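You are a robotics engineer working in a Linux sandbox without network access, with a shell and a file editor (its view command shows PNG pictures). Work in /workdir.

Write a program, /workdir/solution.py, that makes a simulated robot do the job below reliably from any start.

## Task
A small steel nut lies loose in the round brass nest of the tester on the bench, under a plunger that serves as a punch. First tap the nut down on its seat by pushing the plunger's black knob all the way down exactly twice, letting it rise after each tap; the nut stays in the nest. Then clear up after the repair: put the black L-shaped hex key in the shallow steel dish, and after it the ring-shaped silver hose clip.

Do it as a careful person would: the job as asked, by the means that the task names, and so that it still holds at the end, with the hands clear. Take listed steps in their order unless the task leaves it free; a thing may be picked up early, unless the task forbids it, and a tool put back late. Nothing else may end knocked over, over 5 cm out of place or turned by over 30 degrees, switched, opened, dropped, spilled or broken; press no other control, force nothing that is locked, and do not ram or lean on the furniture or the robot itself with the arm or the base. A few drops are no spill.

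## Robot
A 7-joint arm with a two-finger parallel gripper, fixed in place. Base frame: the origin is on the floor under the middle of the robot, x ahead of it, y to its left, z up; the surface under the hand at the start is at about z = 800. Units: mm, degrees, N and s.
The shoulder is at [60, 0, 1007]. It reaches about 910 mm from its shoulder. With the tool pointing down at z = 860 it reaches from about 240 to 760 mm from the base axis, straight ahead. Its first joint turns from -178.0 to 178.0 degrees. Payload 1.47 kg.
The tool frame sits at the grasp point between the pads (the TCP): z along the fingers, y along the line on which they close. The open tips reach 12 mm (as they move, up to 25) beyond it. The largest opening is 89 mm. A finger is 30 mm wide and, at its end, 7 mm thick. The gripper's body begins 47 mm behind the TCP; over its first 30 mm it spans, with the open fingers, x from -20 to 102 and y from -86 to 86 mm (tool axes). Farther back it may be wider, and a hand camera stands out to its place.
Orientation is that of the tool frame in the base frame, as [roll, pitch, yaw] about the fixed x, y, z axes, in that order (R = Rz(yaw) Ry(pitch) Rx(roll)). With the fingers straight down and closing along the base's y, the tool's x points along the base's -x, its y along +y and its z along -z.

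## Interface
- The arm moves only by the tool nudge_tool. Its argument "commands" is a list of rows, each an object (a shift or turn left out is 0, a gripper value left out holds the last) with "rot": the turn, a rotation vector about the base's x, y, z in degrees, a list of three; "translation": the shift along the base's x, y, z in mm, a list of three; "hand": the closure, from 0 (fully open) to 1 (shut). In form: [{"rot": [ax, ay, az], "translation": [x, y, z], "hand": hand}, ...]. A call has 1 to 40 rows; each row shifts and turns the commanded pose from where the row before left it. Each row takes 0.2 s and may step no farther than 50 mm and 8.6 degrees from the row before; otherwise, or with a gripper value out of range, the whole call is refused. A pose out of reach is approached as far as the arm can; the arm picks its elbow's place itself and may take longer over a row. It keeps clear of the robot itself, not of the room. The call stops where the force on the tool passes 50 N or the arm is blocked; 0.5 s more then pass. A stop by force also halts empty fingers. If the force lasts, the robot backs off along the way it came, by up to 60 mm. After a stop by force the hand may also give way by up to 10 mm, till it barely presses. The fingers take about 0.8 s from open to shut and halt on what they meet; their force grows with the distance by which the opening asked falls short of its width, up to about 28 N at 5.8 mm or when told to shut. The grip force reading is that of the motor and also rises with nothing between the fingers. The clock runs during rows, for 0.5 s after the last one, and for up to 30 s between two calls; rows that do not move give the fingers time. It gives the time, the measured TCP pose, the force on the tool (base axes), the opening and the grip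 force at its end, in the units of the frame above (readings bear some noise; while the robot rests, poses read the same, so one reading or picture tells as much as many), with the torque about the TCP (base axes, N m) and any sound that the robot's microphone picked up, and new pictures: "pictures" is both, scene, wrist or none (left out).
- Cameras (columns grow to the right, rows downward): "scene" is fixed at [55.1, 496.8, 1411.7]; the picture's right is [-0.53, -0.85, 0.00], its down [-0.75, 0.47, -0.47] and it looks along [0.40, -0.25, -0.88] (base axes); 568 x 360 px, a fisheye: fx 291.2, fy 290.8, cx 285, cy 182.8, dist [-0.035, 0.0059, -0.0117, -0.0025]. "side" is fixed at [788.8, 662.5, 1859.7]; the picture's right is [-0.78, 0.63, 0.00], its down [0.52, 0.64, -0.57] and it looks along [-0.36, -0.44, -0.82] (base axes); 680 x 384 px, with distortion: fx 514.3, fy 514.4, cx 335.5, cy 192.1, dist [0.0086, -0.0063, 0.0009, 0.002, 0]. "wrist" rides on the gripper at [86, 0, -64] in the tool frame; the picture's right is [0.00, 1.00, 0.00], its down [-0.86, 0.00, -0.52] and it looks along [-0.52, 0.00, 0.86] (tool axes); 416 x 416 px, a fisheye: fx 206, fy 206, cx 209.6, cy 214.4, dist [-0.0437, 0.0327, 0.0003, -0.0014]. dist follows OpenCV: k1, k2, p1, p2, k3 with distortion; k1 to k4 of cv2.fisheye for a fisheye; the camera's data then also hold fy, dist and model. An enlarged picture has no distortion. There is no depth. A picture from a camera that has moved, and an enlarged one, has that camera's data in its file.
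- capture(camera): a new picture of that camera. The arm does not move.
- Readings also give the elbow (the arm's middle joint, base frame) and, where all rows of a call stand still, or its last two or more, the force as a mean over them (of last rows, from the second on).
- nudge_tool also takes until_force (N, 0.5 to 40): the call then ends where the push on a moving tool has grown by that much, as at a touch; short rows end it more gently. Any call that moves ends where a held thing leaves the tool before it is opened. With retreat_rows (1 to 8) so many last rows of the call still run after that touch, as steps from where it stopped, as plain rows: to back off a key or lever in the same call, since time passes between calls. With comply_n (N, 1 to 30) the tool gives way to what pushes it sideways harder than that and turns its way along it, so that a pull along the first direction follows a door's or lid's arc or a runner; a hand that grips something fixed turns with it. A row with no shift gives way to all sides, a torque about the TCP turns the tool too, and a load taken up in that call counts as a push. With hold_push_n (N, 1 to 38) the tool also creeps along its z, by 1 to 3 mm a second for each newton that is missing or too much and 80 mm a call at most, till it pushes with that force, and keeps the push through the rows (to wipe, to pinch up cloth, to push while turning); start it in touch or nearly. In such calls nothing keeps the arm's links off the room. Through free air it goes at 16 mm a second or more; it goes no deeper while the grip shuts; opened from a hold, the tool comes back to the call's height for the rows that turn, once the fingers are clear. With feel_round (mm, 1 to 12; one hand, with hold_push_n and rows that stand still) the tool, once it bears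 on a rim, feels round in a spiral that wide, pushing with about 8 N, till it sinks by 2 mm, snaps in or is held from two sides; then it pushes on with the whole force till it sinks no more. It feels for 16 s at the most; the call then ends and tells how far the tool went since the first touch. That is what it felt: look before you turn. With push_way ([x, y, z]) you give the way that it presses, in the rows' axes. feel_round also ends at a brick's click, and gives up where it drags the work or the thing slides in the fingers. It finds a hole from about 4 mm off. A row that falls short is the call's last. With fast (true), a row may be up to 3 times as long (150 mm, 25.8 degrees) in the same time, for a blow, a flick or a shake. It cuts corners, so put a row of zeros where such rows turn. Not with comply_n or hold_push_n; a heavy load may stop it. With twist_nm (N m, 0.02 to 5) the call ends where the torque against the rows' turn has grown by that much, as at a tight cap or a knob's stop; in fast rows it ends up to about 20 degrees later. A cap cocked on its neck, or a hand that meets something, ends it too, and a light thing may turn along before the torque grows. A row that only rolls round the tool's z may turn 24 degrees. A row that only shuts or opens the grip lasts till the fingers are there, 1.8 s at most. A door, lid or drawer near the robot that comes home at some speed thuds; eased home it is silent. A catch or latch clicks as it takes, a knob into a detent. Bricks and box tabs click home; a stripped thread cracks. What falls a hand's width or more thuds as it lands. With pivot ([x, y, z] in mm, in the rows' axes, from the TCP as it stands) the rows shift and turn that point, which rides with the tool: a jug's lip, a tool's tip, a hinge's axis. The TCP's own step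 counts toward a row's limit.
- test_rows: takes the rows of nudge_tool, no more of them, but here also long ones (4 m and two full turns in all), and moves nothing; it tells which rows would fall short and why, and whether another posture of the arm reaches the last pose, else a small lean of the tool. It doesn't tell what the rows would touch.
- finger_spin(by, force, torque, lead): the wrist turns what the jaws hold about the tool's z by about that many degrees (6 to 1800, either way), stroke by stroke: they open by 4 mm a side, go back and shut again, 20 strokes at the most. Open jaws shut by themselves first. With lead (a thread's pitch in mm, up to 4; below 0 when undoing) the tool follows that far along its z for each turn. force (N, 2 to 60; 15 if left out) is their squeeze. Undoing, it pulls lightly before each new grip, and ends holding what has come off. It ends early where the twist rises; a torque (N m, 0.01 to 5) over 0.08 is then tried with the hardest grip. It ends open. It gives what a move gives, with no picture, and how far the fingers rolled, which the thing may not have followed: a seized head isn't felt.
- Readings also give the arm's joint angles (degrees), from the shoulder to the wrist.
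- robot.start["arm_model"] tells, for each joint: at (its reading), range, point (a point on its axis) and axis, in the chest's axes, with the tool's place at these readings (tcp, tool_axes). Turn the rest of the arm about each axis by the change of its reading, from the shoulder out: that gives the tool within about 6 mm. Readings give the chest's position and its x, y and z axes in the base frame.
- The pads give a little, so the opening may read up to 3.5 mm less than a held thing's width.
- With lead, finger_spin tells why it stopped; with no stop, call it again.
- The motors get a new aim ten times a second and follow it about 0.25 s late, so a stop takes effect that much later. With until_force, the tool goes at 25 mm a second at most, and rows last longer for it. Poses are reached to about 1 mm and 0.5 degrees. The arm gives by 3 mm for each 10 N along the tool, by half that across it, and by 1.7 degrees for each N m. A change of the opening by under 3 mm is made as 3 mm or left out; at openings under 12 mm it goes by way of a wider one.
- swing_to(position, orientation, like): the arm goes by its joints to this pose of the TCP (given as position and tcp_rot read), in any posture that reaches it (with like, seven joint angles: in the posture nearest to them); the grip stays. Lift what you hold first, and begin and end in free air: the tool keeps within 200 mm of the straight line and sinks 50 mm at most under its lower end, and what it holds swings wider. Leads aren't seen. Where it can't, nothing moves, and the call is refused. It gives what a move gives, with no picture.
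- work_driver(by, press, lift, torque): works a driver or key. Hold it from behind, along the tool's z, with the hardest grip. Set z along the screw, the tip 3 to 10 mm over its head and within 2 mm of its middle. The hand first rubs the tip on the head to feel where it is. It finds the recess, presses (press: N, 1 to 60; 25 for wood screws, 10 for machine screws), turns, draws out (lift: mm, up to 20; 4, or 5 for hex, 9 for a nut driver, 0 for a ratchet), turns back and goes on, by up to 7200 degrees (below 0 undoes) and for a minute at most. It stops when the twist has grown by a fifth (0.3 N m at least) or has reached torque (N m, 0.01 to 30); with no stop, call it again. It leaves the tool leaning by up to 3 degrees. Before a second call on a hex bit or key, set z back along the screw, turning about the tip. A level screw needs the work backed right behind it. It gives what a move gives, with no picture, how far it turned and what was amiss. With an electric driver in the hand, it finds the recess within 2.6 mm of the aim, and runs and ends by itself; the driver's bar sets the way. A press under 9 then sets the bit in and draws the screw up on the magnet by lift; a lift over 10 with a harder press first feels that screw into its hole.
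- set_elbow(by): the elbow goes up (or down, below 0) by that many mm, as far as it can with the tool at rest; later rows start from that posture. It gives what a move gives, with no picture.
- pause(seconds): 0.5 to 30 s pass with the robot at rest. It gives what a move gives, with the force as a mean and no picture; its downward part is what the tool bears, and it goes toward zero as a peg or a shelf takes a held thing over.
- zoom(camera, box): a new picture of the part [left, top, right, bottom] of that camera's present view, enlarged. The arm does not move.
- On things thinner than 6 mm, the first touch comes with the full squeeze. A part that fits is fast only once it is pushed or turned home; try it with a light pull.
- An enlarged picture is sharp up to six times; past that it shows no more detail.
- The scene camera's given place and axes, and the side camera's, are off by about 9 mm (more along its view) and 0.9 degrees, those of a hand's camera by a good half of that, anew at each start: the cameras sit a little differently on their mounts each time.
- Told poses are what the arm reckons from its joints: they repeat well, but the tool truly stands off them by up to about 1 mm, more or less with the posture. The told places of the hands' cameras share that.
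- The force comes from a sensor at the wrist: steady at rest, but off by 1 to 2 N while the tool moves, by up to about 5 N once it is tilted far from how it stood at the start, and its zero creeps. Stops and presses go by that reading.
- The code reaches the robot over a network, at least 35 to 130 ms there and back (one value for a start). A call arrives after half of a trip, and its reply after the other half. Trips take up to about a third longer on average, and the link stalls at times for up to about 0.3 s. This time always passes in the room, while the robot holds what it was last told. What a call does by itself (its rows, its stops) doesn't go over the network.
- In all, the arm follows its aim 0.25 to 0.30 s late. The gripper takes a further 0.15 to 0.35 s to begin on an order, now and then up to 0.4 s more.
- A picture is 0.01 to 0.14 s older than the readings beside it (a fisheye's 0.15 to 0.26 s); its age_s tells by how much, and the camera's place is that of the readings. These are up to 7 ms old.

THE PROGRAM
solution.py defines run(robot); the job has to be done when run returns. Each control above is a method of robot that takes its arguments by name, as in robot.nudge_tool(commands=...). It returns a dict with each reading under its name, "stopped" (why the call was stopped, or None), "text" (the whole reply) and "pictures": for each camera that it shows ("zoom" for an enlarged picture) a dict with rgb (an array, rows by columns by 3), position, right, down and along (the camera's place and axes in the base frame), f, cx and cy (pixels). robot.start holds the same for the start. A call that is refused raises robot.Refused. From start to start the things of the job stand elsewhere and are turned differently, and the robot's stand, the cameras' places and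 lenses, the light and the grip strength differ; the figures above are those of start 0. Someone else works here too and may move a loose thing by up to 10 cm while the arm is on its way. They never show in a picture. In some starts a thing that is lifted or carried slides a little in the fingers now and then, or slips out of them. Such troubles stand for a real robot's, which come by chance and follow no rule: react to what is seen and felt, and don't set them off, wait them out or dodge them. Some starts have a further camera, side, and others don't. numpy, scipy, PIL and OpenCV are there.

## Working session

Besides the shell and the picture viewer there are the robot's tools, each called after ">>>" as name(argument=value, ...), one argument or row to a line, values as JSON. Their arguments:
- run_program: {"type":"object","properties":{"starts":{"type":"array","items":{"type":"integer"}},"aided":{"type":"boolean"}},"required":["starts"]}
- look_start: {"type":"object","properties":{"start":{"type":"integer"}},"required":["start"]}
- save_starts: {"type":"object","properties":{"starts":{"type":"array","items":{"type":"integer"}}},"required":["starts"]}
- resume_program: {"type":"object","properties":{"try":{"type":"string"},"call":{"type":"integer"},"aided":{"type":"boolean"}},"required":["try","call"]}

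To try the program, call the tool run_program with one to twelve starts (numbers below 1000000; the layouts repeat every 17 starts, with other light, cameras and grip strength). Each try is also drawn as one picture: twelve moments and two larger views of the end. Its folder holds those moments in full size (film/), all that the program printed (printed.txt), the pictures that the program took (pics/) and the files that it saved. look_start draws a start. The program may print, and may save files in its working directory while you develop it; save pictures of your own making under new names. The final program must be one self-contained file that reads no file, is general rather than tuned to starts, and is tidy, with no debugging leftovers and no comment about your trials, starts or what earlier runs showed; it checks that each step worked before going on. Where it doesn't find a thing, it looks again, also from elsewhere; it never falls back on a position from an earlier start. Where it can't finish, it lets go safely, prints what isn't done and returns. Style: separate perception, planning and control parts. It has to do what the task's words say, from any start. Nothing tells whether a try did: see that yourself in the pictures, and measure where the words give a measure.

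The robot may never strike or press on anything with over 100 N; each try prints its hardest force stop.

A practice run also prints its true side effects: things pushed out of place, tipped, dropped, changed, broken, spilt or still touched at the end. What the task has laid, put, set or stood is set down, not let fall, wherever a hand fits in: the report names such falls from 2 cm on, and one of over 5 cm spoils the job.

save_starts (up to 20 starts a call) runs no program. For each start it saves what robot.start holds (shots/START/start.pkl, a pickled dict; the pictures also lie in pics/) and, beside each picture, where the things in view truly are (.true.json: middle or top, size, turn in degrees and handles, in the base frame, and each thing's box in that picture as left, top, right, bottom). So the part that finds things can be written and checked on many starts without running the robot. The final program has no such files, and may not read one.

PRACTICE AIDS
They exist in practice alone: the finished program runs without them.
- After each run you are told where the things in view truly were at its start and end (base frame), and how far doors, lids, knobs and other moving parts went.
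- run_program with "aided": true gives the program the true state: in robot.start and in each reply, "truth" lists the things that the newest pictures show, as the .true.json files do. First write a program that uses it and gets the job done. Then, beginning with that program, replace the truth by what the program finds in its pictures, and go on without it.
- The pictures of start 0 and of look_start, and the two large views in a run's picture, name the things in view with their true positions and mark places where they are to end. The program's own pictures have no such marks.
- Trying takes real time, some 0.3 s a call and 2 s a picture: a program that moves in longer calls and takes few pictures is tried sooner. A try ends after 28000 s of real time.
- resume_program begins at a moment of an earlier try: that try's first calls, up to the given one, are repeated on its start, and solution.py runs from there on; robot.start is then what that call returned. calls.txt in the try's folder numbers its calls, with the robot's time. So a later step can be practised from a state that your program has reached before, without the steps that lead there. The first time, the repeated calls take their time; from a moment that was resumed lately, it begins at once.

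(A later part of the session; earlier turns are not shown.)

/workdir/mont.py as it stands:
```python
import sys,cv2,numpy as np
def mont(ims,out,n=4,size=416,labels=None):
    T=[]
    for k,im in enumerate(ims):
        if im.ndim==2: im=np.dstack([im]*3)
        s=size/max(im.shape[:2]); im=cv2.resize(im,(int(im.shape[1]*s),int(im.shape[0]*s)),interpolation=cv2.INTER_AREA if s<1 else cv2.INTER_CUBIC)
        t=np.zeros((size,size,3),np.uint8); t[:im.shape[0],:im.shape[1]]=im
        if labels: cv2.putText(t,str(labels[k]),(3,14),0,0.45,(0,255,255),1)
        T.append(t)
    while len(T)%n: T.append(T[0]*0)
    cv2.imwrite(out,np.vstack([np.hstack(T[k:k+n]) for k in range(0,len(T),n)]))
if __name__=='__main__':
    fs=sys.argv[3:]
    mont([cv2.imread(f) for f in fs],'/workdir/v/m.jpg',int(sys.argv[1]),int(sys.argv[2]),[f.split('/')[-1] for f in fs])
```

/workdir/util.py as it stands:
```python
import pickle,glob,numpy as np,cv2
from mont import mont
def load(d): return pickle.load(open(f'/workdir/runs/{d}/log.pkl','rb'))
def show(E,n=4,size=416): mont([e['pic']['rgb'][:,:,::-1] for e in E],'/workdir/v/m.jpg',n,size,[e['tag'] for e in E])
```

>>> run_program(
  starts=[9,10,11,12,13,14,15,16],
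  aided=true,
)

```text
start 9: the program ran to its end; ended at 132 s after 111 calls; force stops 0; side effects: none; picture: runs/007_start9/film.png
truly, at the start (base frame, mm): tester plunger middle [657.0, 318.0, 1006.0], slid to -0.0 (shut 0.0, open 62.0); hex key middle [489.0, 97.0, 802.0], turned 53.0 degrees; steel parts dish middle [172.0, 311.0, 821.0], turned -165.0 degrees; hose clip middle [372.0, 197.0, 806.0], turned -158.0 degrees
truly, at the end (base frame, mm): tester plunger middle [657.0, 318.0, 1006.0], slid to -0.0 (shut 0.0, open 62.0); hex key middle [168.0, 308.0, 816.0], turned -17.0 degrees; steel parts dish middle [172.0, 311.0, 821.0], turned -165.0 degrees; hose clip middle [178.0, 328.0, 820.0], turned -106.0 degrees; sponge middle [481.0, 340.0, 816.0]; moulded cap middle [562.0, 209.0, 811.0], turned -45.0 degrees
truly, parts that move: tester plunger slides from 0 (shut) to 62 (open) mm: -0 at the start, -0 to 62 on the way, -0 at the end; tester power switch turns from 0 (shut) to 90 (open) degrees: 0 at the start, 0 to 0 on the way, 0 at the end; tester reset button slides from 0 (shut) to 4 (open) mm: -0 at the start, -0 to -0 on the way, -0 at the end; tester air valve turns from 0 (shut) to 90 (open) degrees: 0 at the start, 0 to 0 on the way, 0 at the end; kitchen scale tare button slides from 0 (shut) to 2 (open) mm: -0 at the start, -0 to -0 on the way, -0 at the end
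 311.0, 821.0], 'size': [150.0, 146.0, 42.0], 'yaw': -165.0, 'tilt': 0, 'foot_top_z': [800.0, 842.0]}
go [178.5 327.7 817.8] 128.2 [178.3, 328.3, 838.0] [-180.0, -0.2, -20.3] [-0.1, 0.2, 0.7] 41.6 27.4 stopped in row 14: the force on the tool chan [39.6, -12.0, 31.5, 151.7, 9.6, 39.0, 83.3] []
hand 53.6 129.4 53.6 0.0 [-0.3, 0.2, 0.2] [178.3, 328.3, 837.9]
{'name': 'hose clip', 'centre': [178.0, 328.0, 820.0], 'size': [42.0, 49.0, 12.0], 'yaw': -106.0, 'tilt': 0, 'foot_top_z': [814.0, 826.0]}
                                                                                                                                                                                                                                                                                                                                                                                                                                                                                                                                                                                                                                                                                                                                                                                                                                                                                                                                                                                                                                                                                                                                                                                                                                                                                                                                                                                                                                                                                                                                                                                                                                                                                                                                                                                                                                                                                                                                                                              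                                                                                                  .

start 10: the program ran to its end; ended at 121 s after 97 calls; force stops 0; side effects: none; picture: runs/007_start10/film.png
truly, at the start (base frame, mm): tester plunger middle [657.0, 318.0, 1006.0], slid to -0.0 (shut 0.0, open 62.0); hex key middle [482.0, 127.0, 802.0], turned -7.0 degrees; steel parts dish middle [100.0, 372.0, 821.0], turned -115.0 degrees; hose clip middle [366.0, 74.0, 806.0], turned 35.0 degrees
truly, at the end (base frame, mm): tester plunger middle [657.0, 318.0, 1006.0], slid to -0.0 (shut 0.0, open 62.0); hex key middle [101.0, 373.0, 816.0], turned -6.0 degrees; steel parts dish middle [100.0, 372.0, 821.0], turned -115.0 degrees; hose clip middle [103.0, 389.0, 825.0], turned 84.0 degrees; sponge middle [481.0, 340.0, 816.0]
truly, parts that move: tester plunger slides from 0 (shut) to 62 (open) mm: -0 at the start, -0 to 62 on the way, -0 at the end; tester power switch turns from 0 (shut) to 90 (open) degrees: 0 at the start, 0 to 0 on the way, 0 at the end; tester reset button slides from 0 (shut) to 4 (open) mm: -0 at the start, -0 to -0 on the way, -0 at the end; tester air valve turns from 0 (shut) to 90 (open) degrees: 0 at the start, 0 to 0 on the way, 0 at the end; kitchen scale tare button slides from 0 (shut) to 2 (open) mm: -0 at the start, -0 to -0 on the way, -0 at the end
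0, 372.0, 821.0], 'size': [150.0, 146.0, 42.0], 'yaw': -115.0, 'tilt': 0, 'foot_top_z': [800.0, 842.0]}
go [102.3 388.6 818.2] 116.8 [103.2, 388.6, 843.1] [-179.9, -0.1, -6.1] [-0.1, -0.5, 0.8] 42.1 28.0 stopped in row 12: the force on the tool chan [48.5, -4.1, 35.3, 143.4, 3.6, 39.9, 87.1] []
hand 54.1 118.0 54.0 0.0 [0.1, -0.1, -0.3] [103.2, 388.6, 843.0]
{'name': 'hose clip', 'centre': [103.0, 389.0, 825.0], 'size': [42.0, 49.0, 12.0], 'yaw': 84.0, 'tilt': 0, 'foot_top_z': [819.0, 831.0]}
                                                                                                                                                                                                                                                                                                                                                                                                                                                                                                                                                                                                                                                                                                                                                                                                                                                                                                                                                                                                                                                                                                                                                                                                                                                                                                                                                                                                                                                                                                                                                                                                                                                                                                                                                                                                                                                                                                                                                                              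                                                                                                  .

start 11: the program ran to its end; ended at 106 s after 80 calls; force stops 0; side effects: none; picture: runs/007_start11/film.png
truly, at the start (base frame, mm): tester plunger middle [640.0, -190.0, 1006.0], slid to -0.0 (shut 0.0, open 62.0); hex key middle [365.0, -224.0, 802.0], turned 10.0 degrees; steel parts dish middle [276.0, 95.0, 821.0], turned -66.0 degrees; hose clip middle [284.0, -312.0, 806.0], turned -101.0 degrees
truly, at the end (base frame, mm): tester plunger middle [640.0, -190.0, 1006.0], slid to -0.0 (shut 0.0, open 62.0); hex key middle [270.0, 94.0, 816.0], turned -62.0 degrees; steel parts dish middle [276.0, 95.0, 821.0], turned -66.0 degrees; hose clip middle [292.0, 102.0, 820.0], turned -156.0 degrees; sponge middle [530.0, -50.0, 816.0]; moulded cap middle [495.0, -200.0, 811.0], turned -90.0 degrees
truly, parts that move: tester plunger slides from 0 (shut) to 62 (open) mm: -0 at the start, -0 to 62 on the way, -0 at the end; tester power switch turns from 0 (shut) to 90 (open) degrees: 0 at the start, 0 to 0 on the way, 0 at the end; tester reset button slides from 0 (shut) to 4 (open) mm: -0 at the start, -0 to -0 on the way, -0 at the end; tester air valve turns from 0 (shut) to 90 (open) degrees: 0 at the start, 0 to 0 on the way, 0 at the end
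, 95.0, 821.0], 'size': [150.0, 146.0, 42.0], 'yaw': -66.0, 'tilt': 0, 'foot_top_z': [800.0, 842.0]}
go [291.4 103.3 818.4] 101.2 [291.4, 103.7, 837.8] [-179.8, -0.2, -65.9] [-0.2, 0.6, 0.5] 41.9 27.5 stopped in row 14: the force on the tool chan [30.3, -32.7, -7.3, 169.5, -6.0, 43.0, 94.5] []
hand 53.9 102.9 54.1 0.0 [0.0, 0.5, -0.1] [291.4, 103.7, 837.7]
{'name': 'hose clip', 'centre': [292.0, 102.0, 820.0], 'size': [42.0, 49.0, 12.0], 'yaw': -156.0, 'tilt': 0, 'foot_top_z': [814.0, 826.0]}
                                                                                                                                                                                                                                                                                                                                                                                                                                                                                                                                                                                                                                                                                                                                                                                                                                                                                                                                                                                                                                                                                                                                                                                                                                                                                                                                                                                                                                                                                                                                                                                                                                                                                                                                                                                                                                                                                                                                                                              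                                                                                                  .

start 12: the program ran to its end; ended at 105 s after 80 calls; force stops 3, the hardest at 66 N; side effects: hose clip was let fall 3 cm into its place; picture: runs/007_start12/film.png
truly, at the start (base frame, mm): tester plunger middle [657.0, 318.0, 1006.0], slid to -0.0 (shut 0.0, open 62.0); hex key middle [454.0, 106.0, 802.0], turned -100.0 degrees; steel parts dish middle [167.0, 397.0, 821.0], turned 139.0 degrees; hose clip middle [442.0, 238.0, 806.0], turned 4.0 degrees
truly, at the end (base frame, mm): tester plunger middle [657.0, 318.0, 1006.0], slid to -0.0 (shut 0.0, open 62.0); hex key middle [167.0, 397.0, 816.0], turned -15.0 degrees; steel parts dish middle [167.0, 397.0, 821.0], turned 139.0 degrees; hose clip middle [267.0, 307.0, 805.0], turned -47.0 degrees; sponge middle [481.0, 340.0, 816.0]; mould plate middle [311.0, 813.0, 895.0], turned -45.0 degrees
truly, parts that move: tester plunger slides from 0 (shut) to 62 (open) mm: -0 at the start, -0 to 62 on the way, -0 at the end; tester power switch turns from 0 (shut) to 90 (open) degrees: 0 at the start, 0 to 0 on the way, 0 at the end; tester reset button slides from 0 (shut) to 4 (open) mm: -0 at the start, -0 to -0 on the way, -0 at the end; tester air valve turns from 0 (shut) to 90 (open) degrees: 0 at the start, 0 to 0 on the way, 0 at the end; kitchen scale tare button slides from 0 (shut) to 2 (open) mm: -0 at the start, -0 to -0 on the way, -0 at the end
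 27.4 stopped in row 3: the force on the tool passe [32.7, -4.4, 20.8, 138.5, 8.1, 45.6, 105.3] []
go [172.  415.1 816.9] 100.2 [298.3, 331.1, 872.8] [178.3, 5.5, -60.4] [-0.1, 0.5, -0.4] 42.0 27.2 stopped in row 1: the force on the tool passe [31.9, -4.4, 19.8, 138.6, 10.2, 45.5, 104.9] []
hand 54.0 101.4 52.4 0.0 [-6.6, -4.2, -2.9] [294.8, 328.5, 868.7]
{'name': 'hose clip', 'centre': [267.0, 307.0, 805.0], 'size': [42.0, 49.0, 12.0], 'yaw': -47.0, 'tilt': 175, 'foot_top_z': [796.0, 813.0]}
                                                                                                                                                                                                                                                                                                                                                                                                                                                                                                                                                                                                                                                                                                                                                                                                                                                                                                                                                                                                                                                                                                                                                                                                                                                                                                                                                                                                                                                                                                                                                                                                                                                                                                                                                                                                                                                                                                                                                                              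                                                                                                  .

start 13: the program ran to its end; ended at 140 s after 111 calls; force stops 0; side effects: none; picture: runs/007_start13/film.png
truly, at the start (base frame, mm): tester plunger middle [657.0, 318.0, 1006.0], slid to -0.0 (shut 0.0, open 62.0); hex key middle [334.0, 100.0, 802.0], turned -82.0 degrees; steel parts dish middle [139.0, 330.0, 821.0], turned 43.0 degrees; hose clip middle [535.0, 103.0, 806.0], turned -135.0 degrees
truly, at the end (base frame, mm): tester plunger middle [657.0, 318.0, 1006.0], slid to -0.0 (shut 0.0, open 62.0); hex key middle [139.0, 330.0, 816.0], turned -14.0 degrees; steel parts dish middle [139.0, 330.0, 821.0], turned 43.0 degrees; hose clip middle [513.0, 154.0, 806.0], turned -131.0 degrees; sponge middle [481.0, 340.0, 816.0]
truly, parts that move: tester plunger slides from 0 (shut) to 62 (open) mm: -0 at the start, -0 to 62 on the way, -0 at the end; tester power switch turns from 0 (shut) to 90 (open) degrees: 0 at the start, 0 to 0 on the way, 0 at the end; tester reset button slides from 0 (shut) to 4 (open) mm: -0 at the start, -0 to -0 on the way, -0 at the end; tester air valve turns from 0 (shut) to 90 (open) degrees: 0 at the start, 0 to 0 on the way, 0 at the end
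0, 330.0, 821.0], 'size': [150.0, 146.0, 42.0], 'yaw': 43.0, 'tilt': 0, 'foot_top_z': [800.0, 842.0]}
go [144.  346.5 817.6] 135.8 [144.3, 346.1, 838.0] [-179.8, -0.2, -50.7] [0.1, -0.1, 1.4] 0.0 19.5 stopped in row 14: the force on the tool chan [39.2, -11.2, 38.1, 150.3, 10.6, 39.0, 119.1] []
hand 12.0 137.0 11.5 0.0 [0.9, 1.0, 2.5] [144.5, 346.7, 838.9]
{'name': 'hose clip', 'centre': [513.0, 154.0, 806.0], 'size': [42.0, 49.0, 12.0], 'yaw': -131.0, 'tilt': 0, 'foot_top_z': [800.0, 812.0]}
                                                                                                                                                                                                                                                                                                                                                                                                                                                                                                                                                                                                                                                                                                                                                                                                                                                                                                                                                                                                                                                                                                                                                                                                                                                                                                                                                                                                                                                                                                                                                                                                                                                                                                                                                                                                                                                                                                                                                                              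                                                                                                  .

start 14: the program ran to its end; ended at 118 s after 96 calls; force stops 0; side effects: none; picture: runs/007_start14/film.png
truly, at the start (base frame, mm): tester plunger middle [693.0, 354.0, 1006.0], slid to -0.0 (shut 0.0, open 62.0); hex key middle [481.0, 36.0, 802.0], turned 37.0 degrees; steel parts dish middle [237.0, 303.0, 821.0], turned 81.0 degrees; hose clip middle [353.0, 194.0, 806.0], turned -24.0 degrees
truly, at the end (base frame, mm): tester plunger middle [693.0, 354.0, 1006.0], slid to -0.0 (shut 0.0, open 62.0); hex key middle [235.0, 299.0, 816.0], turned -28.0 degrees; steel parts dish middle [237.0, 303.0, 821.0], turned 81.0 degrees; hose clip middle [247.0, 319.0, 820.0], turned -120.0 degrees; sponge middle [516.0, 375.0, 816.0]; moulded cap middle [597.0, 244.0, 811.0], turned -45.0 degrees
truly, parts that move: tester plunger slides from 0 (shut) to 62 (open) mm: -0 at the start, -0 to 62 on the way, -0 at the end; tester power switch turns from 0 (shut) to 90 (open) degrees: 0 at the start, 0 to 0 on the way, 0 at the end; tester reset button slides from 0 (shut) to 4 (open) mm: -0 at the start, -0 to -0 on the way, -0 at the end; tester air valve turns from 0 (shut) to 90 (open) degrees: 0 at the start, 0 to 0 on the way, 0 at the end; kitchen scale tare button slides from 0 (shut) to 2 (open) mm: -0 at the start, -0 to -0 on the way, -0 at the end
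.0, 303.0, 821.0], 'size': [150.0, 146.0, 42.0], 'yaw': 81.0, 'tilt': 0, 'foot_top_z': [800.0, 842.0]}
go [246.3 318.9 818. ] 113.9 [246.2, 319.4, 837.8] [179.9, 0.1, -30.2] [-0.2, -0.6, 0.6] 42.0 20.5 stopped in row 14: the force on the tool chan [34.7, -7.0, 25.3, 147.6, 4.8, 38.9, 86.2] []
hand 54.0 115.2 54.1 0.1 [0.1, -0.3, -0.3] [246.2, 319.4, 837.8]
{'name': 'hose clip', 'centre': [247.0, 319.0, 820.0], 'size': [42.0, 49.0, 12.0], 'yaw': -120.0, 'tilt': 0, 'foot_top_z': [814.0, 826.0]}
                                                                                                                                                                                                                                                                                                                                                                                                                                                                                                                                                                                                                                                                                                                                                                                                                                                                                                                                                                                                                                                                                                                                                                                                                                                                                                                                                                                                                                                                                                                                                                                                                                                                                                                                                                                                                                                                                                                                                                              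                                                                                                  .

start 15: the program ran to its end; ended at 110 s after 80 calls; force stops 0; side effects: none; picture: runs/007_start15/film.png
truly, at the start (base frame, mm): tester plunger middle [693.0, 354.0, 1006.0], slid to -0.0 (shut 0.0, open 62.0); hex key middle [472.0, 33.0, 802.0], turned -58.0 degrees; steel parts dish middle [170.0, 467.0, 821.0], turned -108.0 degrees; hose clip middle [518.0, 176.0, 806.0], turned -39.0 degrees
truly, at the end (base frame, mm): tester plunger middle [693.0, 354.0, 1006.0], slid to -0.0 (shut 0.0, open 62.0); hex key middle [167.0, 462.0, 816.0], turned -12.0 degrees; steel parts dish middle [170.0, 467.0, 821.0], turned -108.0 degrees; hose clip middle [173.0, 484.0, 820.0], turned -103.0 degrees; sponge middle [516.0, 375.0, 816.0]; mould plate middle [347.0, 848.0, 895.0], turned -45.0 degrees
truly, parts that move: tester plunger slides from 0 (shut) to 62 (open) mm: -0 at the start, -0 to 62 on the way, -0 at the end; tester power switch turns from 0 (shut) to 90 (open) degrees: 0 at the start, 0 to 0 on the way, 0 at the end; tester reset button slides from 0 (shut) to 4 (open) mm: -0 at the start, -0 to -0 on the way, -0 at the end; tester air valve turns from 0 (shut) to 90 (open) degrees: 0 at the start, 0 to 0 on the way, 0 at the end
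467.0, 821.0], 'size': [150.0, 146.0, 42.0], 'yaw': -108.0, 'tilt': 0, 'foot_top_z': [800.0, 842.0]}
go [175.4 483.2 818.1] 105.6 [174.8, 483.3, 838.2] [179.9, 0.1, -13.2] [0.0, -0.6, -0.2] 41.9 23.4 stopped in row 14: the force on the tool chan [51.2, 16.8, 26.4, 120.5, -10.3, 45.0, 97.1] []
hand 53.9 107.2 53.9 0.0 [0.0, -0.5, -0.3] [174.8, 483.3, 838.1]
{'name': 'hose clip', 'centre': [173.0, 484.0, 820.0], 'size': [42.0, 49.0, 12.0], 'yaw': -103.0, 'tilt': 0, 'foot_top_z': [814.0, 826.0]}
                                                                                                                                                                                                                                                                                                                                                                                                                                                                                                                                                                                                                                                                                                                                                                                                                                                                                                                                                                                                                                                                                                                                                                                                                                                                                                                                                                                                                                                                                                                                                                                                                                                                                                                                                                                                                                                                                                                                                                              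                                                                                                  .

start 16: the program ran to its end; ended at 135 s after 108 calls; force stops 0; side effects: none; picture: runs/007_start16/film.png
truly, at the start (base frame, mm): tester plunger middle [657.0, 318.0, 1006.0], slid to -0.0 (shut 0.0, open 62.0); hex key middle [518.0, 73.0, 802.0], turned 9.0 degrees; steel parts dish middle [237.0, 232.0, 821.0], turned 20.0 degrees; hose clip middle [405.0, 53.0, 806.0], turned 14.0 degrees
truly, at the end (base frame, mm): tester plunger middle [657.0, 318.0, 1006.0], slid to -0.0 (shut 0.0, open 62.0); hex key middle [235.0, 229.0, 816.0], turned -36.0 degrees; steel parts dish middle [237.0, 232.0, 821.0], turned 20.0 degrees; hose clip middle [248.0, 247.0, 820.0], turned 52.0 degrees; sponge middle [481.0, 340.0, 816.0]; moulded cap middle [562.0, 209.0, 811.0], turned -45.0 degrees; moulded cap middle [622.0, 149.0, 811.0], turned -5.0 degrees; M10 hex nut middle [657.0, 318.0, 853.0], turned -45.0 degrees
truly, parts that move: tester plunger slides from 0 (shut) to 62 (open) mm: -0 at the start, -0 to 62 on the way, -0 at the end; tester power switch turns from 0 (shut) to 90 (open) degrees: 0 at the start, 0 to 0 on the way, 0 at the end; tester reset button slides from 0 (shut) to 4 (open) mm: -0 at the start, -0 to -0 on the way, -0 at the end; tester air valve turns from 0 (shut) to 90 (open) degrees: 0 at the start, 0 to 0 on the way, 0 at the end; kitchen scale tare button slides from 0 (shut) to 2 (open) mm: -0 at the start, -0 to -0 on the way, -0 at the end
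.0, 232.0, 821.0], 'size': [150.0, 146.0, 42.0], 'yaw': 20.0, 'tilt': 0, 'foot_top_z': [800.0, 842.0]}
go [248.7 246.6 818.6] 130.2 [248.8, 247.0, 839.0] [-179.7, 0.0, -37.2] [0.0, -0.5, 0.7] 41.9 28.0 stopped in row 14: the force on the tool chan [31.6, -19.8, 22.5, 159.0, 11.8, 39.7, 81.0] []
hand 53.9 131.5 54.1 0.1 [-0.1, -0.4, 0.3] [248.7, 246.9, 838.9]
{'name': 'hose clip', 'centre': [248.0, 247.0, 820.0], 'size': [42.0, 49.0, 12.0], 'yaw': 52.0, 'tilt': 0, 'foot_top_z': [814.0, 826.0]}
                                                                                                                                                                                                                                                                                                                                                                                                                                                                                                                                                                                                                                                                                                                                                                                                                                                                                                                                                                                                                                                                                                                                                                                                                                                                                                                                                                                                                                                                                                                                                                                                                                                                                                                                                                                                                                                                                                                                                                              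                                                                                                  .
```

```bash
cd /workdir; mkdir -p src; cat > src/a_base.py <<'EOF'
"""Tap the nut twice with the tester's plunger, then put the hex key and the hose clip in the dish.

The file has four parts: perception (pictures to places), planning (places to hand poses),
control (hand poses to robot calls) and the job, which joins them and checks every step.
Lengths are in mm, angles in degrees and forces in N, in the base frame unless noted.
"""
from dataclasses import dataclass, replace

import cv2
import numpy as np
from scipy import ndimage, optimize
from scipy.spatial.transform import Rotation

# The room and the things; heights are above the bench.
BENCH_Z = 800.0
KNOB_RADIUS, KNOB_TOP, KNOB_THICK = 25.0, 288.0, 14.0
NEST_TOP = 52.0
PLUNGER_TRAVEL = 62.0
KEY_LONG, KEY_SHORT, KEY_THICK = 92.0, 33.0, 5.5
CLIP_RADIUS, CLIP_HEIGHT, CLIP_SCREW_REACH = 20.5, 12.0, 29.0
DISH_RADIUS, DISH_HEIGHT = 73.0, 42.0
DISH_FLOOR_RADIUS, DISH_FLOOR = 64.0, 14.0

# The robot.
SHOULDER = np.array([60.0, 0.0])
FULL_OPENING = 89.0
TIP_REACH = 25.0
FINGER_HALF_WIDTH = 15.0


def heading(angle):
    """Level unit vectors for the given angles."""
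    angle = np.radians(angle)
    return np.stack([np.cos(angle), np.sin(angle)], axis=-1)


def angle_of(vector):
    return float(np.degrees(np.arctan2(vector[1], vector[0])))


def wrap(angle):
    return (angle + 180.0) % 360.0 - 180.0


def turned(points, angle):
    """Level points turned about the origin."""
    return np.asarray(points, float) @ np.array([heading(angle), heading(angle + 90.0)])


def above(xy, height):
    """Points in space at a height above the bench."""
    xy = np.asarray(xy, float)
    return np.concatenate([xy, np.full(xy.shape[:-1] + (1,), BENCH_Z + height)], axis=-1)


def bearing(xy):
    """The direction in which the arm reaches out to a place."""
    return angle_of(np.asarray(xy)[:2] - SHOULDER)


def distance(a, b):
    return float(np.linalg.norm(np.asarray(a) - np.asarray(b)))


def tool_axes(yaw, lean=0.0):
    """The tool's axes with the camera's side toward yaw and the fingers leaning that way."""
    return Rotation.from_euler("xyz", [180.0, -lean, yaw], degrees=True).as_matrix()


def axes_of(reading):
    return Rotation.from_euler("xyz", reading["tcp_rot"], degrees=True).as_matrix()


# ------------------------------------------------------------------------------------------------
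# Perception
# ------------------------------------------------------------------------------------------------

class Grid:
    """A square of cells on a level plane; columns run along x and rows along y."""

    def __init__(self, centre, reach, cell):
        half = int(round(reach / cell))
        self.cell = cell
        self.origin = np.asarray(centre, float) - half * cell
        steps = np.arange(2 * half + 1) * cell
        self.xy = self.origin + np.stack(np.meshgrid(steps, steps), axis=-1)

    def read(self, image, xy):
        """The image's values at the given places."""
        at = (np.asarray(xy, float) - self.origin) / self.cell
        return ndimage.map_coordinates(image, [at[..., 1], at[..., 0]], order=1, mode="nearest")


class View:
    """A picture of the hand camera with the tool's pose at which it was taken."""

    def __init__(self, picture, tcp, axes):
        self.picture = picture
        self.tcp, self.tool = np.asarray(tcp, float), axes
        self.eye = np.asarray(picture["position"], float)
        self.axes = np.array([picture["right"], picture["down"], picture["along"]], float).T
        self.rgb = picture["rgb"].astype(np.float32)

    def carried_to(self, tcp, axes):
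        """The same camera as it stands with the tool at another pose."""
        turn = axes @ self.tool.T
        picture = dict(self.picture, position=tcp + turn @ (self.eye - self.tcp))
        picture["right"], picture["down"], picture["along"] = (turn @ self.axes).T
        return View(picture, tcp, axes)

    def project(self, points):
        """The columns and rows at which points show."""
        lens = self.picture
        x, y, z = np.moveaxis((points - self.eye) @ self.axes, -1, 0)
        if lens.get("model") == "fisheye":
            radius = np.hypot(x, y) + 1e-9
            angle = np.arctan2(radius, z)
            scale = angle * np.polyval([*lens["dist"][::-1], 1.0], angle ** 2) / radius
        else:
            scale = 1.0 / np.maximum(z, 1e-3)
        return lens["cx"] + lens["f"] * x * scale, lens["cy"] + lens.get("fy", lens["f"]) * y * scale

    def shows(self, points):
        """Which points are in the picture and on the near side of the fingers."""
        column, row = self.project(points)
        rows, columns = self.rgb.shape[:2]
        rays = points - self.eye
        in_lens = rays @ self.axes[:, 2] > np.cos(np.radians(57.0)) * np.linalg.norm(rays, axis=-1)
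        finger_edge = self.tcp + self.tool @ [FINGER_HALF_WIDTH + 6.0, 0.0, TIP_REACH + 4.0]
        past_fingers = rays @ np.cross(self.tool[:, 1], finger_edge - self.eye) > 0
        framed = (column > 1) & (column < columns - 2) & (row > 1) & (row < rows - 2)
        return framed & in_lens & past_fingers

    def colours(self, points):
        """The colours seen toward a two-dimensional array of points."""
        column, row = self.project(points)
        return cv2.remap(self.rgb, column.astype(np.float32), row.astype(np.float32),
                         cv2.INTER_LINEAR, borderMode=cv2.BORDER_REPLICATE)

    def plan(self, grid, height):
        """The picture laid on a level plane, and the cells that it covers."""
        points = above(grid.xy, height)
        return self.colours(points), self.shows(points)

EOF
cat >> util.py <<'EOF'
import os,types
def lib():
    m=types.ModuleType('sol'); import sys; sys.modules['sol']=m
    exec(compile('\n'.join(open(f).read() for f in sorted(glob.glob('/workdir/src/*.py'))),'sol','exec'),m.__dict__); return m
S=lib()
RUNS=[f'006_start{i}' for i in range(9)]+[f'007_start{i}' for i in range(9,17)]
def view(e): return S.View(e['pic'],e['state']['position'],S.axes_of(e['state']))
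def u8(x): return np.clip(x,0,255).astype(np.uint8)
def out(ims,n=4,size=416,labels=None): mont([u8(i)[...,::-1] if i.ndim==3 else u8(i) for i in ims],'/workdir/v/m.jpg',n,size,labels)
def tr(e,n): return np.array(e['truth'][n]['centre'])
EOF
python3 -c "
from util import *
ims=[]
for r in ('006_start7','007_start12','006_start3'):
    L=load(r);g=S.Grid((330,100),480,2)
    for e in [e for e in L if e['tag'] in('survey','surveyz')][2:6]:
        im,ok=view(e).plan(g,0);ims.append(im*ok[...,None])
out(ims)
"
```

```text
(no output)
```

View /workdir/v/m.jpg

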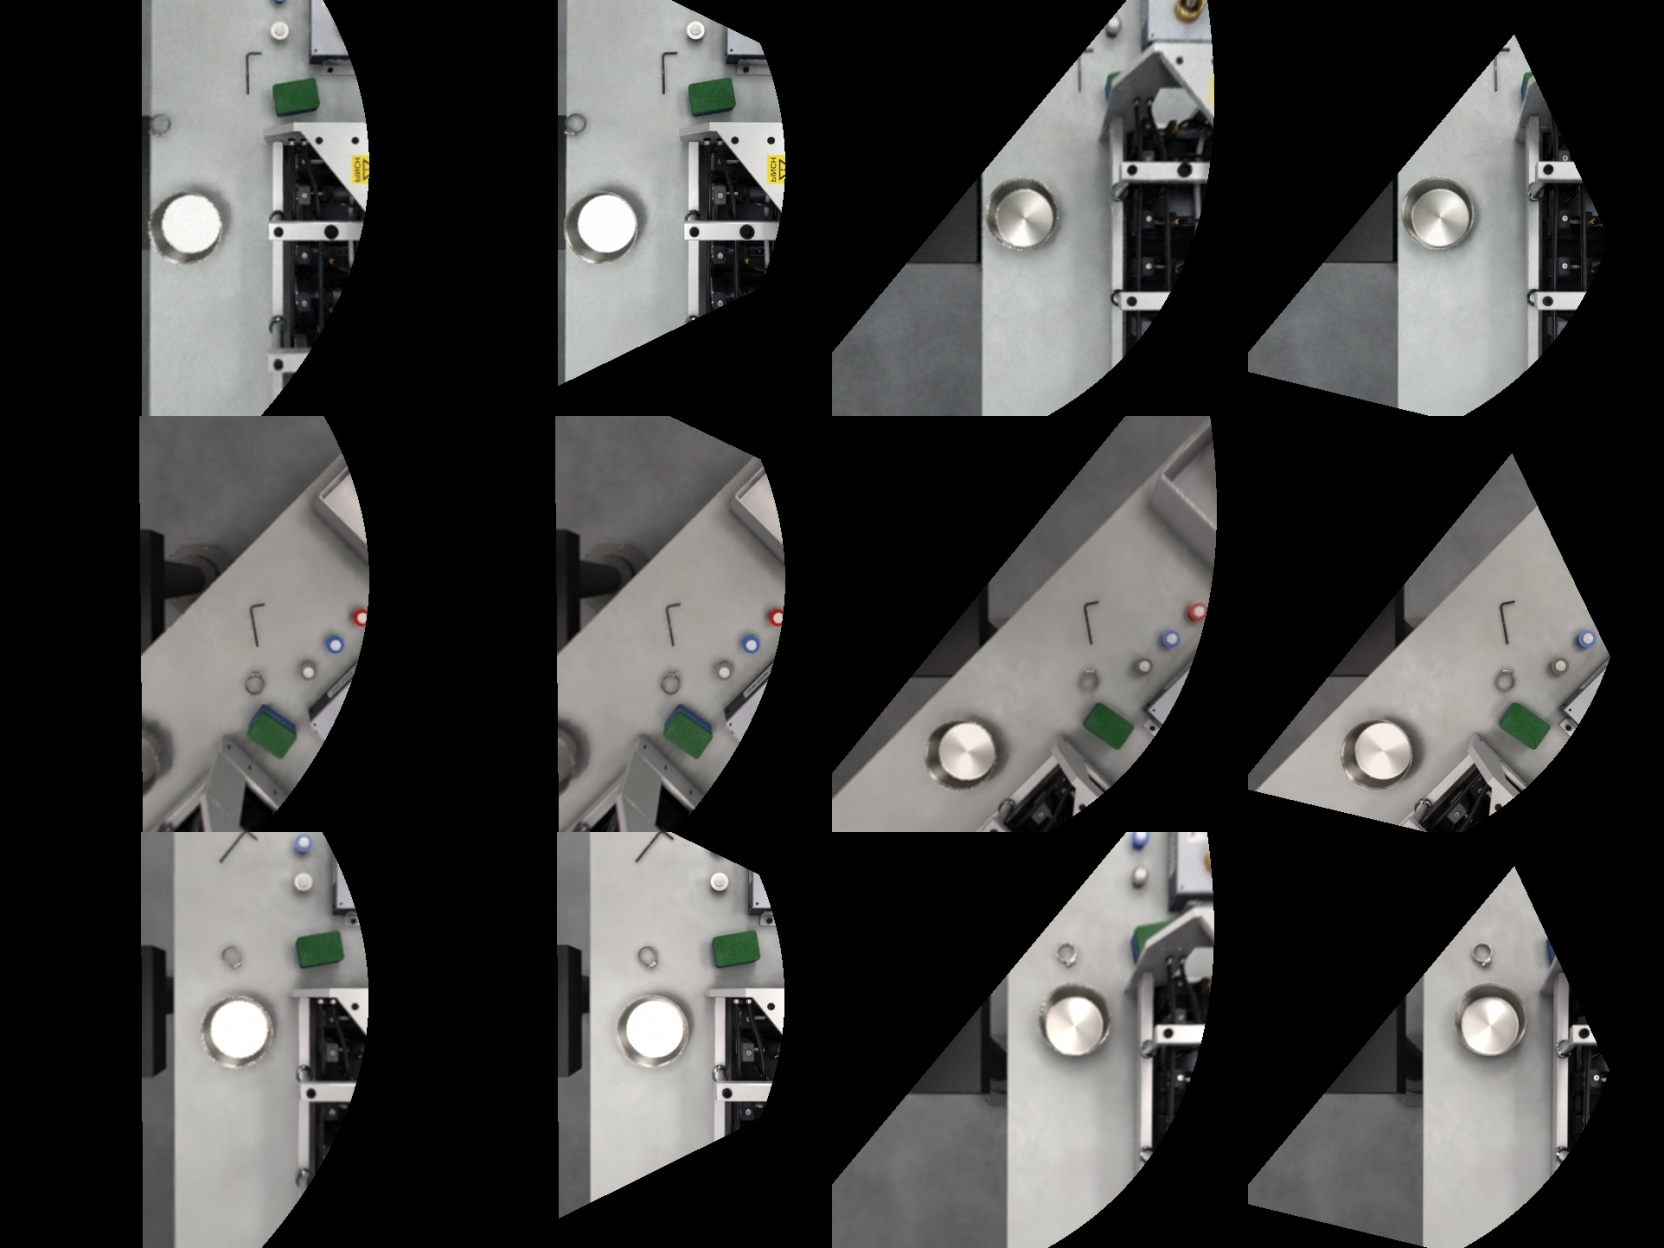

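```bash
cd /workdir; python3 -c "
from util import *
ims=[];lab=[]
for r in RUNS:
    L=load(r)
    for i,e in enumerate(L):
        if e['tag'].endswith('overdish'):
            n=e['tag'][:-9];f=lambda e:(np.round((tr(e,n)-e['state']['position'])@S.axes_of(e['state'])).tolist(),e['truth'][n]['tilt'])
            a,b,c=f(L[i-2]),f(L[i-1]),f(e)
            if np.abs(np.array(a[0])-c[0]).max()>2 or c[1]%180>2: print(r,n,a,b,c,e['state']['grip_width'])
for r in ('006_start0','006_start7','007_start13'):
    L=load(r)
    for t,n,h,R in (('knob1','tester plunger',288,50),('hose clip close','hose clip',12,50),('hex key close','hex key',3,60),('hose clip placed','steel parts dish',14,100)):
        e=[e for e in L if e['tag']==t][-1];g=S.Grid(tr(e,n)[:2],R,R/200)
        im=u8(view(e).plan(g,h)[0]).copy()
        for k in range(0,401,40): cv2.line(im,(k,197),(k,203),(255,0,0));cv2.line(im,(197,k),(203,k),(255,0,0))
        ims.append(im)
out(ims,4,401)
"
```

```text
006_start3 hex key ([-5.0, -16.0, 23.0], 0) ([-6.0, -15.0, 22.0], 0) ([26.0, 15.0, 70.0], 180) 4.0
006_start3 hose clip ([1.0, 1.0, 18.0], 0) ([20.0, 1.0, 67.0], 0) ([206.0, 70.0, 68.0], 0) 0.0
007_start9 hex key ([-5.0, -16.0, 23.0], 0) ([-5.0, -15.0, 22.0], 1) ([33.0, -1.0, 61.0], 9) 0.0
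007_start9 hex key ([-5.0, -16.0, 15.0], 9) ([-5.0, -15.0, 15.0], 9) ([-5.0, -15.0, 15.0], 9) 6.0
007_start10 hex key ([-3.0, -15.0, 22.0], 0) ([-4.0, -14.0, 19.0], 16) ([40.0, -1.0, 70.0], 180) 0.0
007_start10 hex key ([-5.0, 17.0, 23.0], 180) ([-5.0, 15.0, 22.0], 180) ([-6.0, 14.0, 22.0], 180) 6.5
007_start12 hose clip ([-0.0, -1.0, 17.0], 0) ([-1.0, 0.0, 17.0], 0) ([0.0, -0.0, 17.0], 4) 42.0
007_start13 hex key ([-4.0, -15.0, 23.0], 0) ([-3.0, -16.0, 22.0], 1) ([46.0, -4.0, 69.0], 0) 0.0
007_start13 hose clip ([-0.0, 0.0, 19.0], 0) ([-1.0, -1.0, 18.0], 0) ([55.0, -20.0, 67.0], 0) 25.9
```

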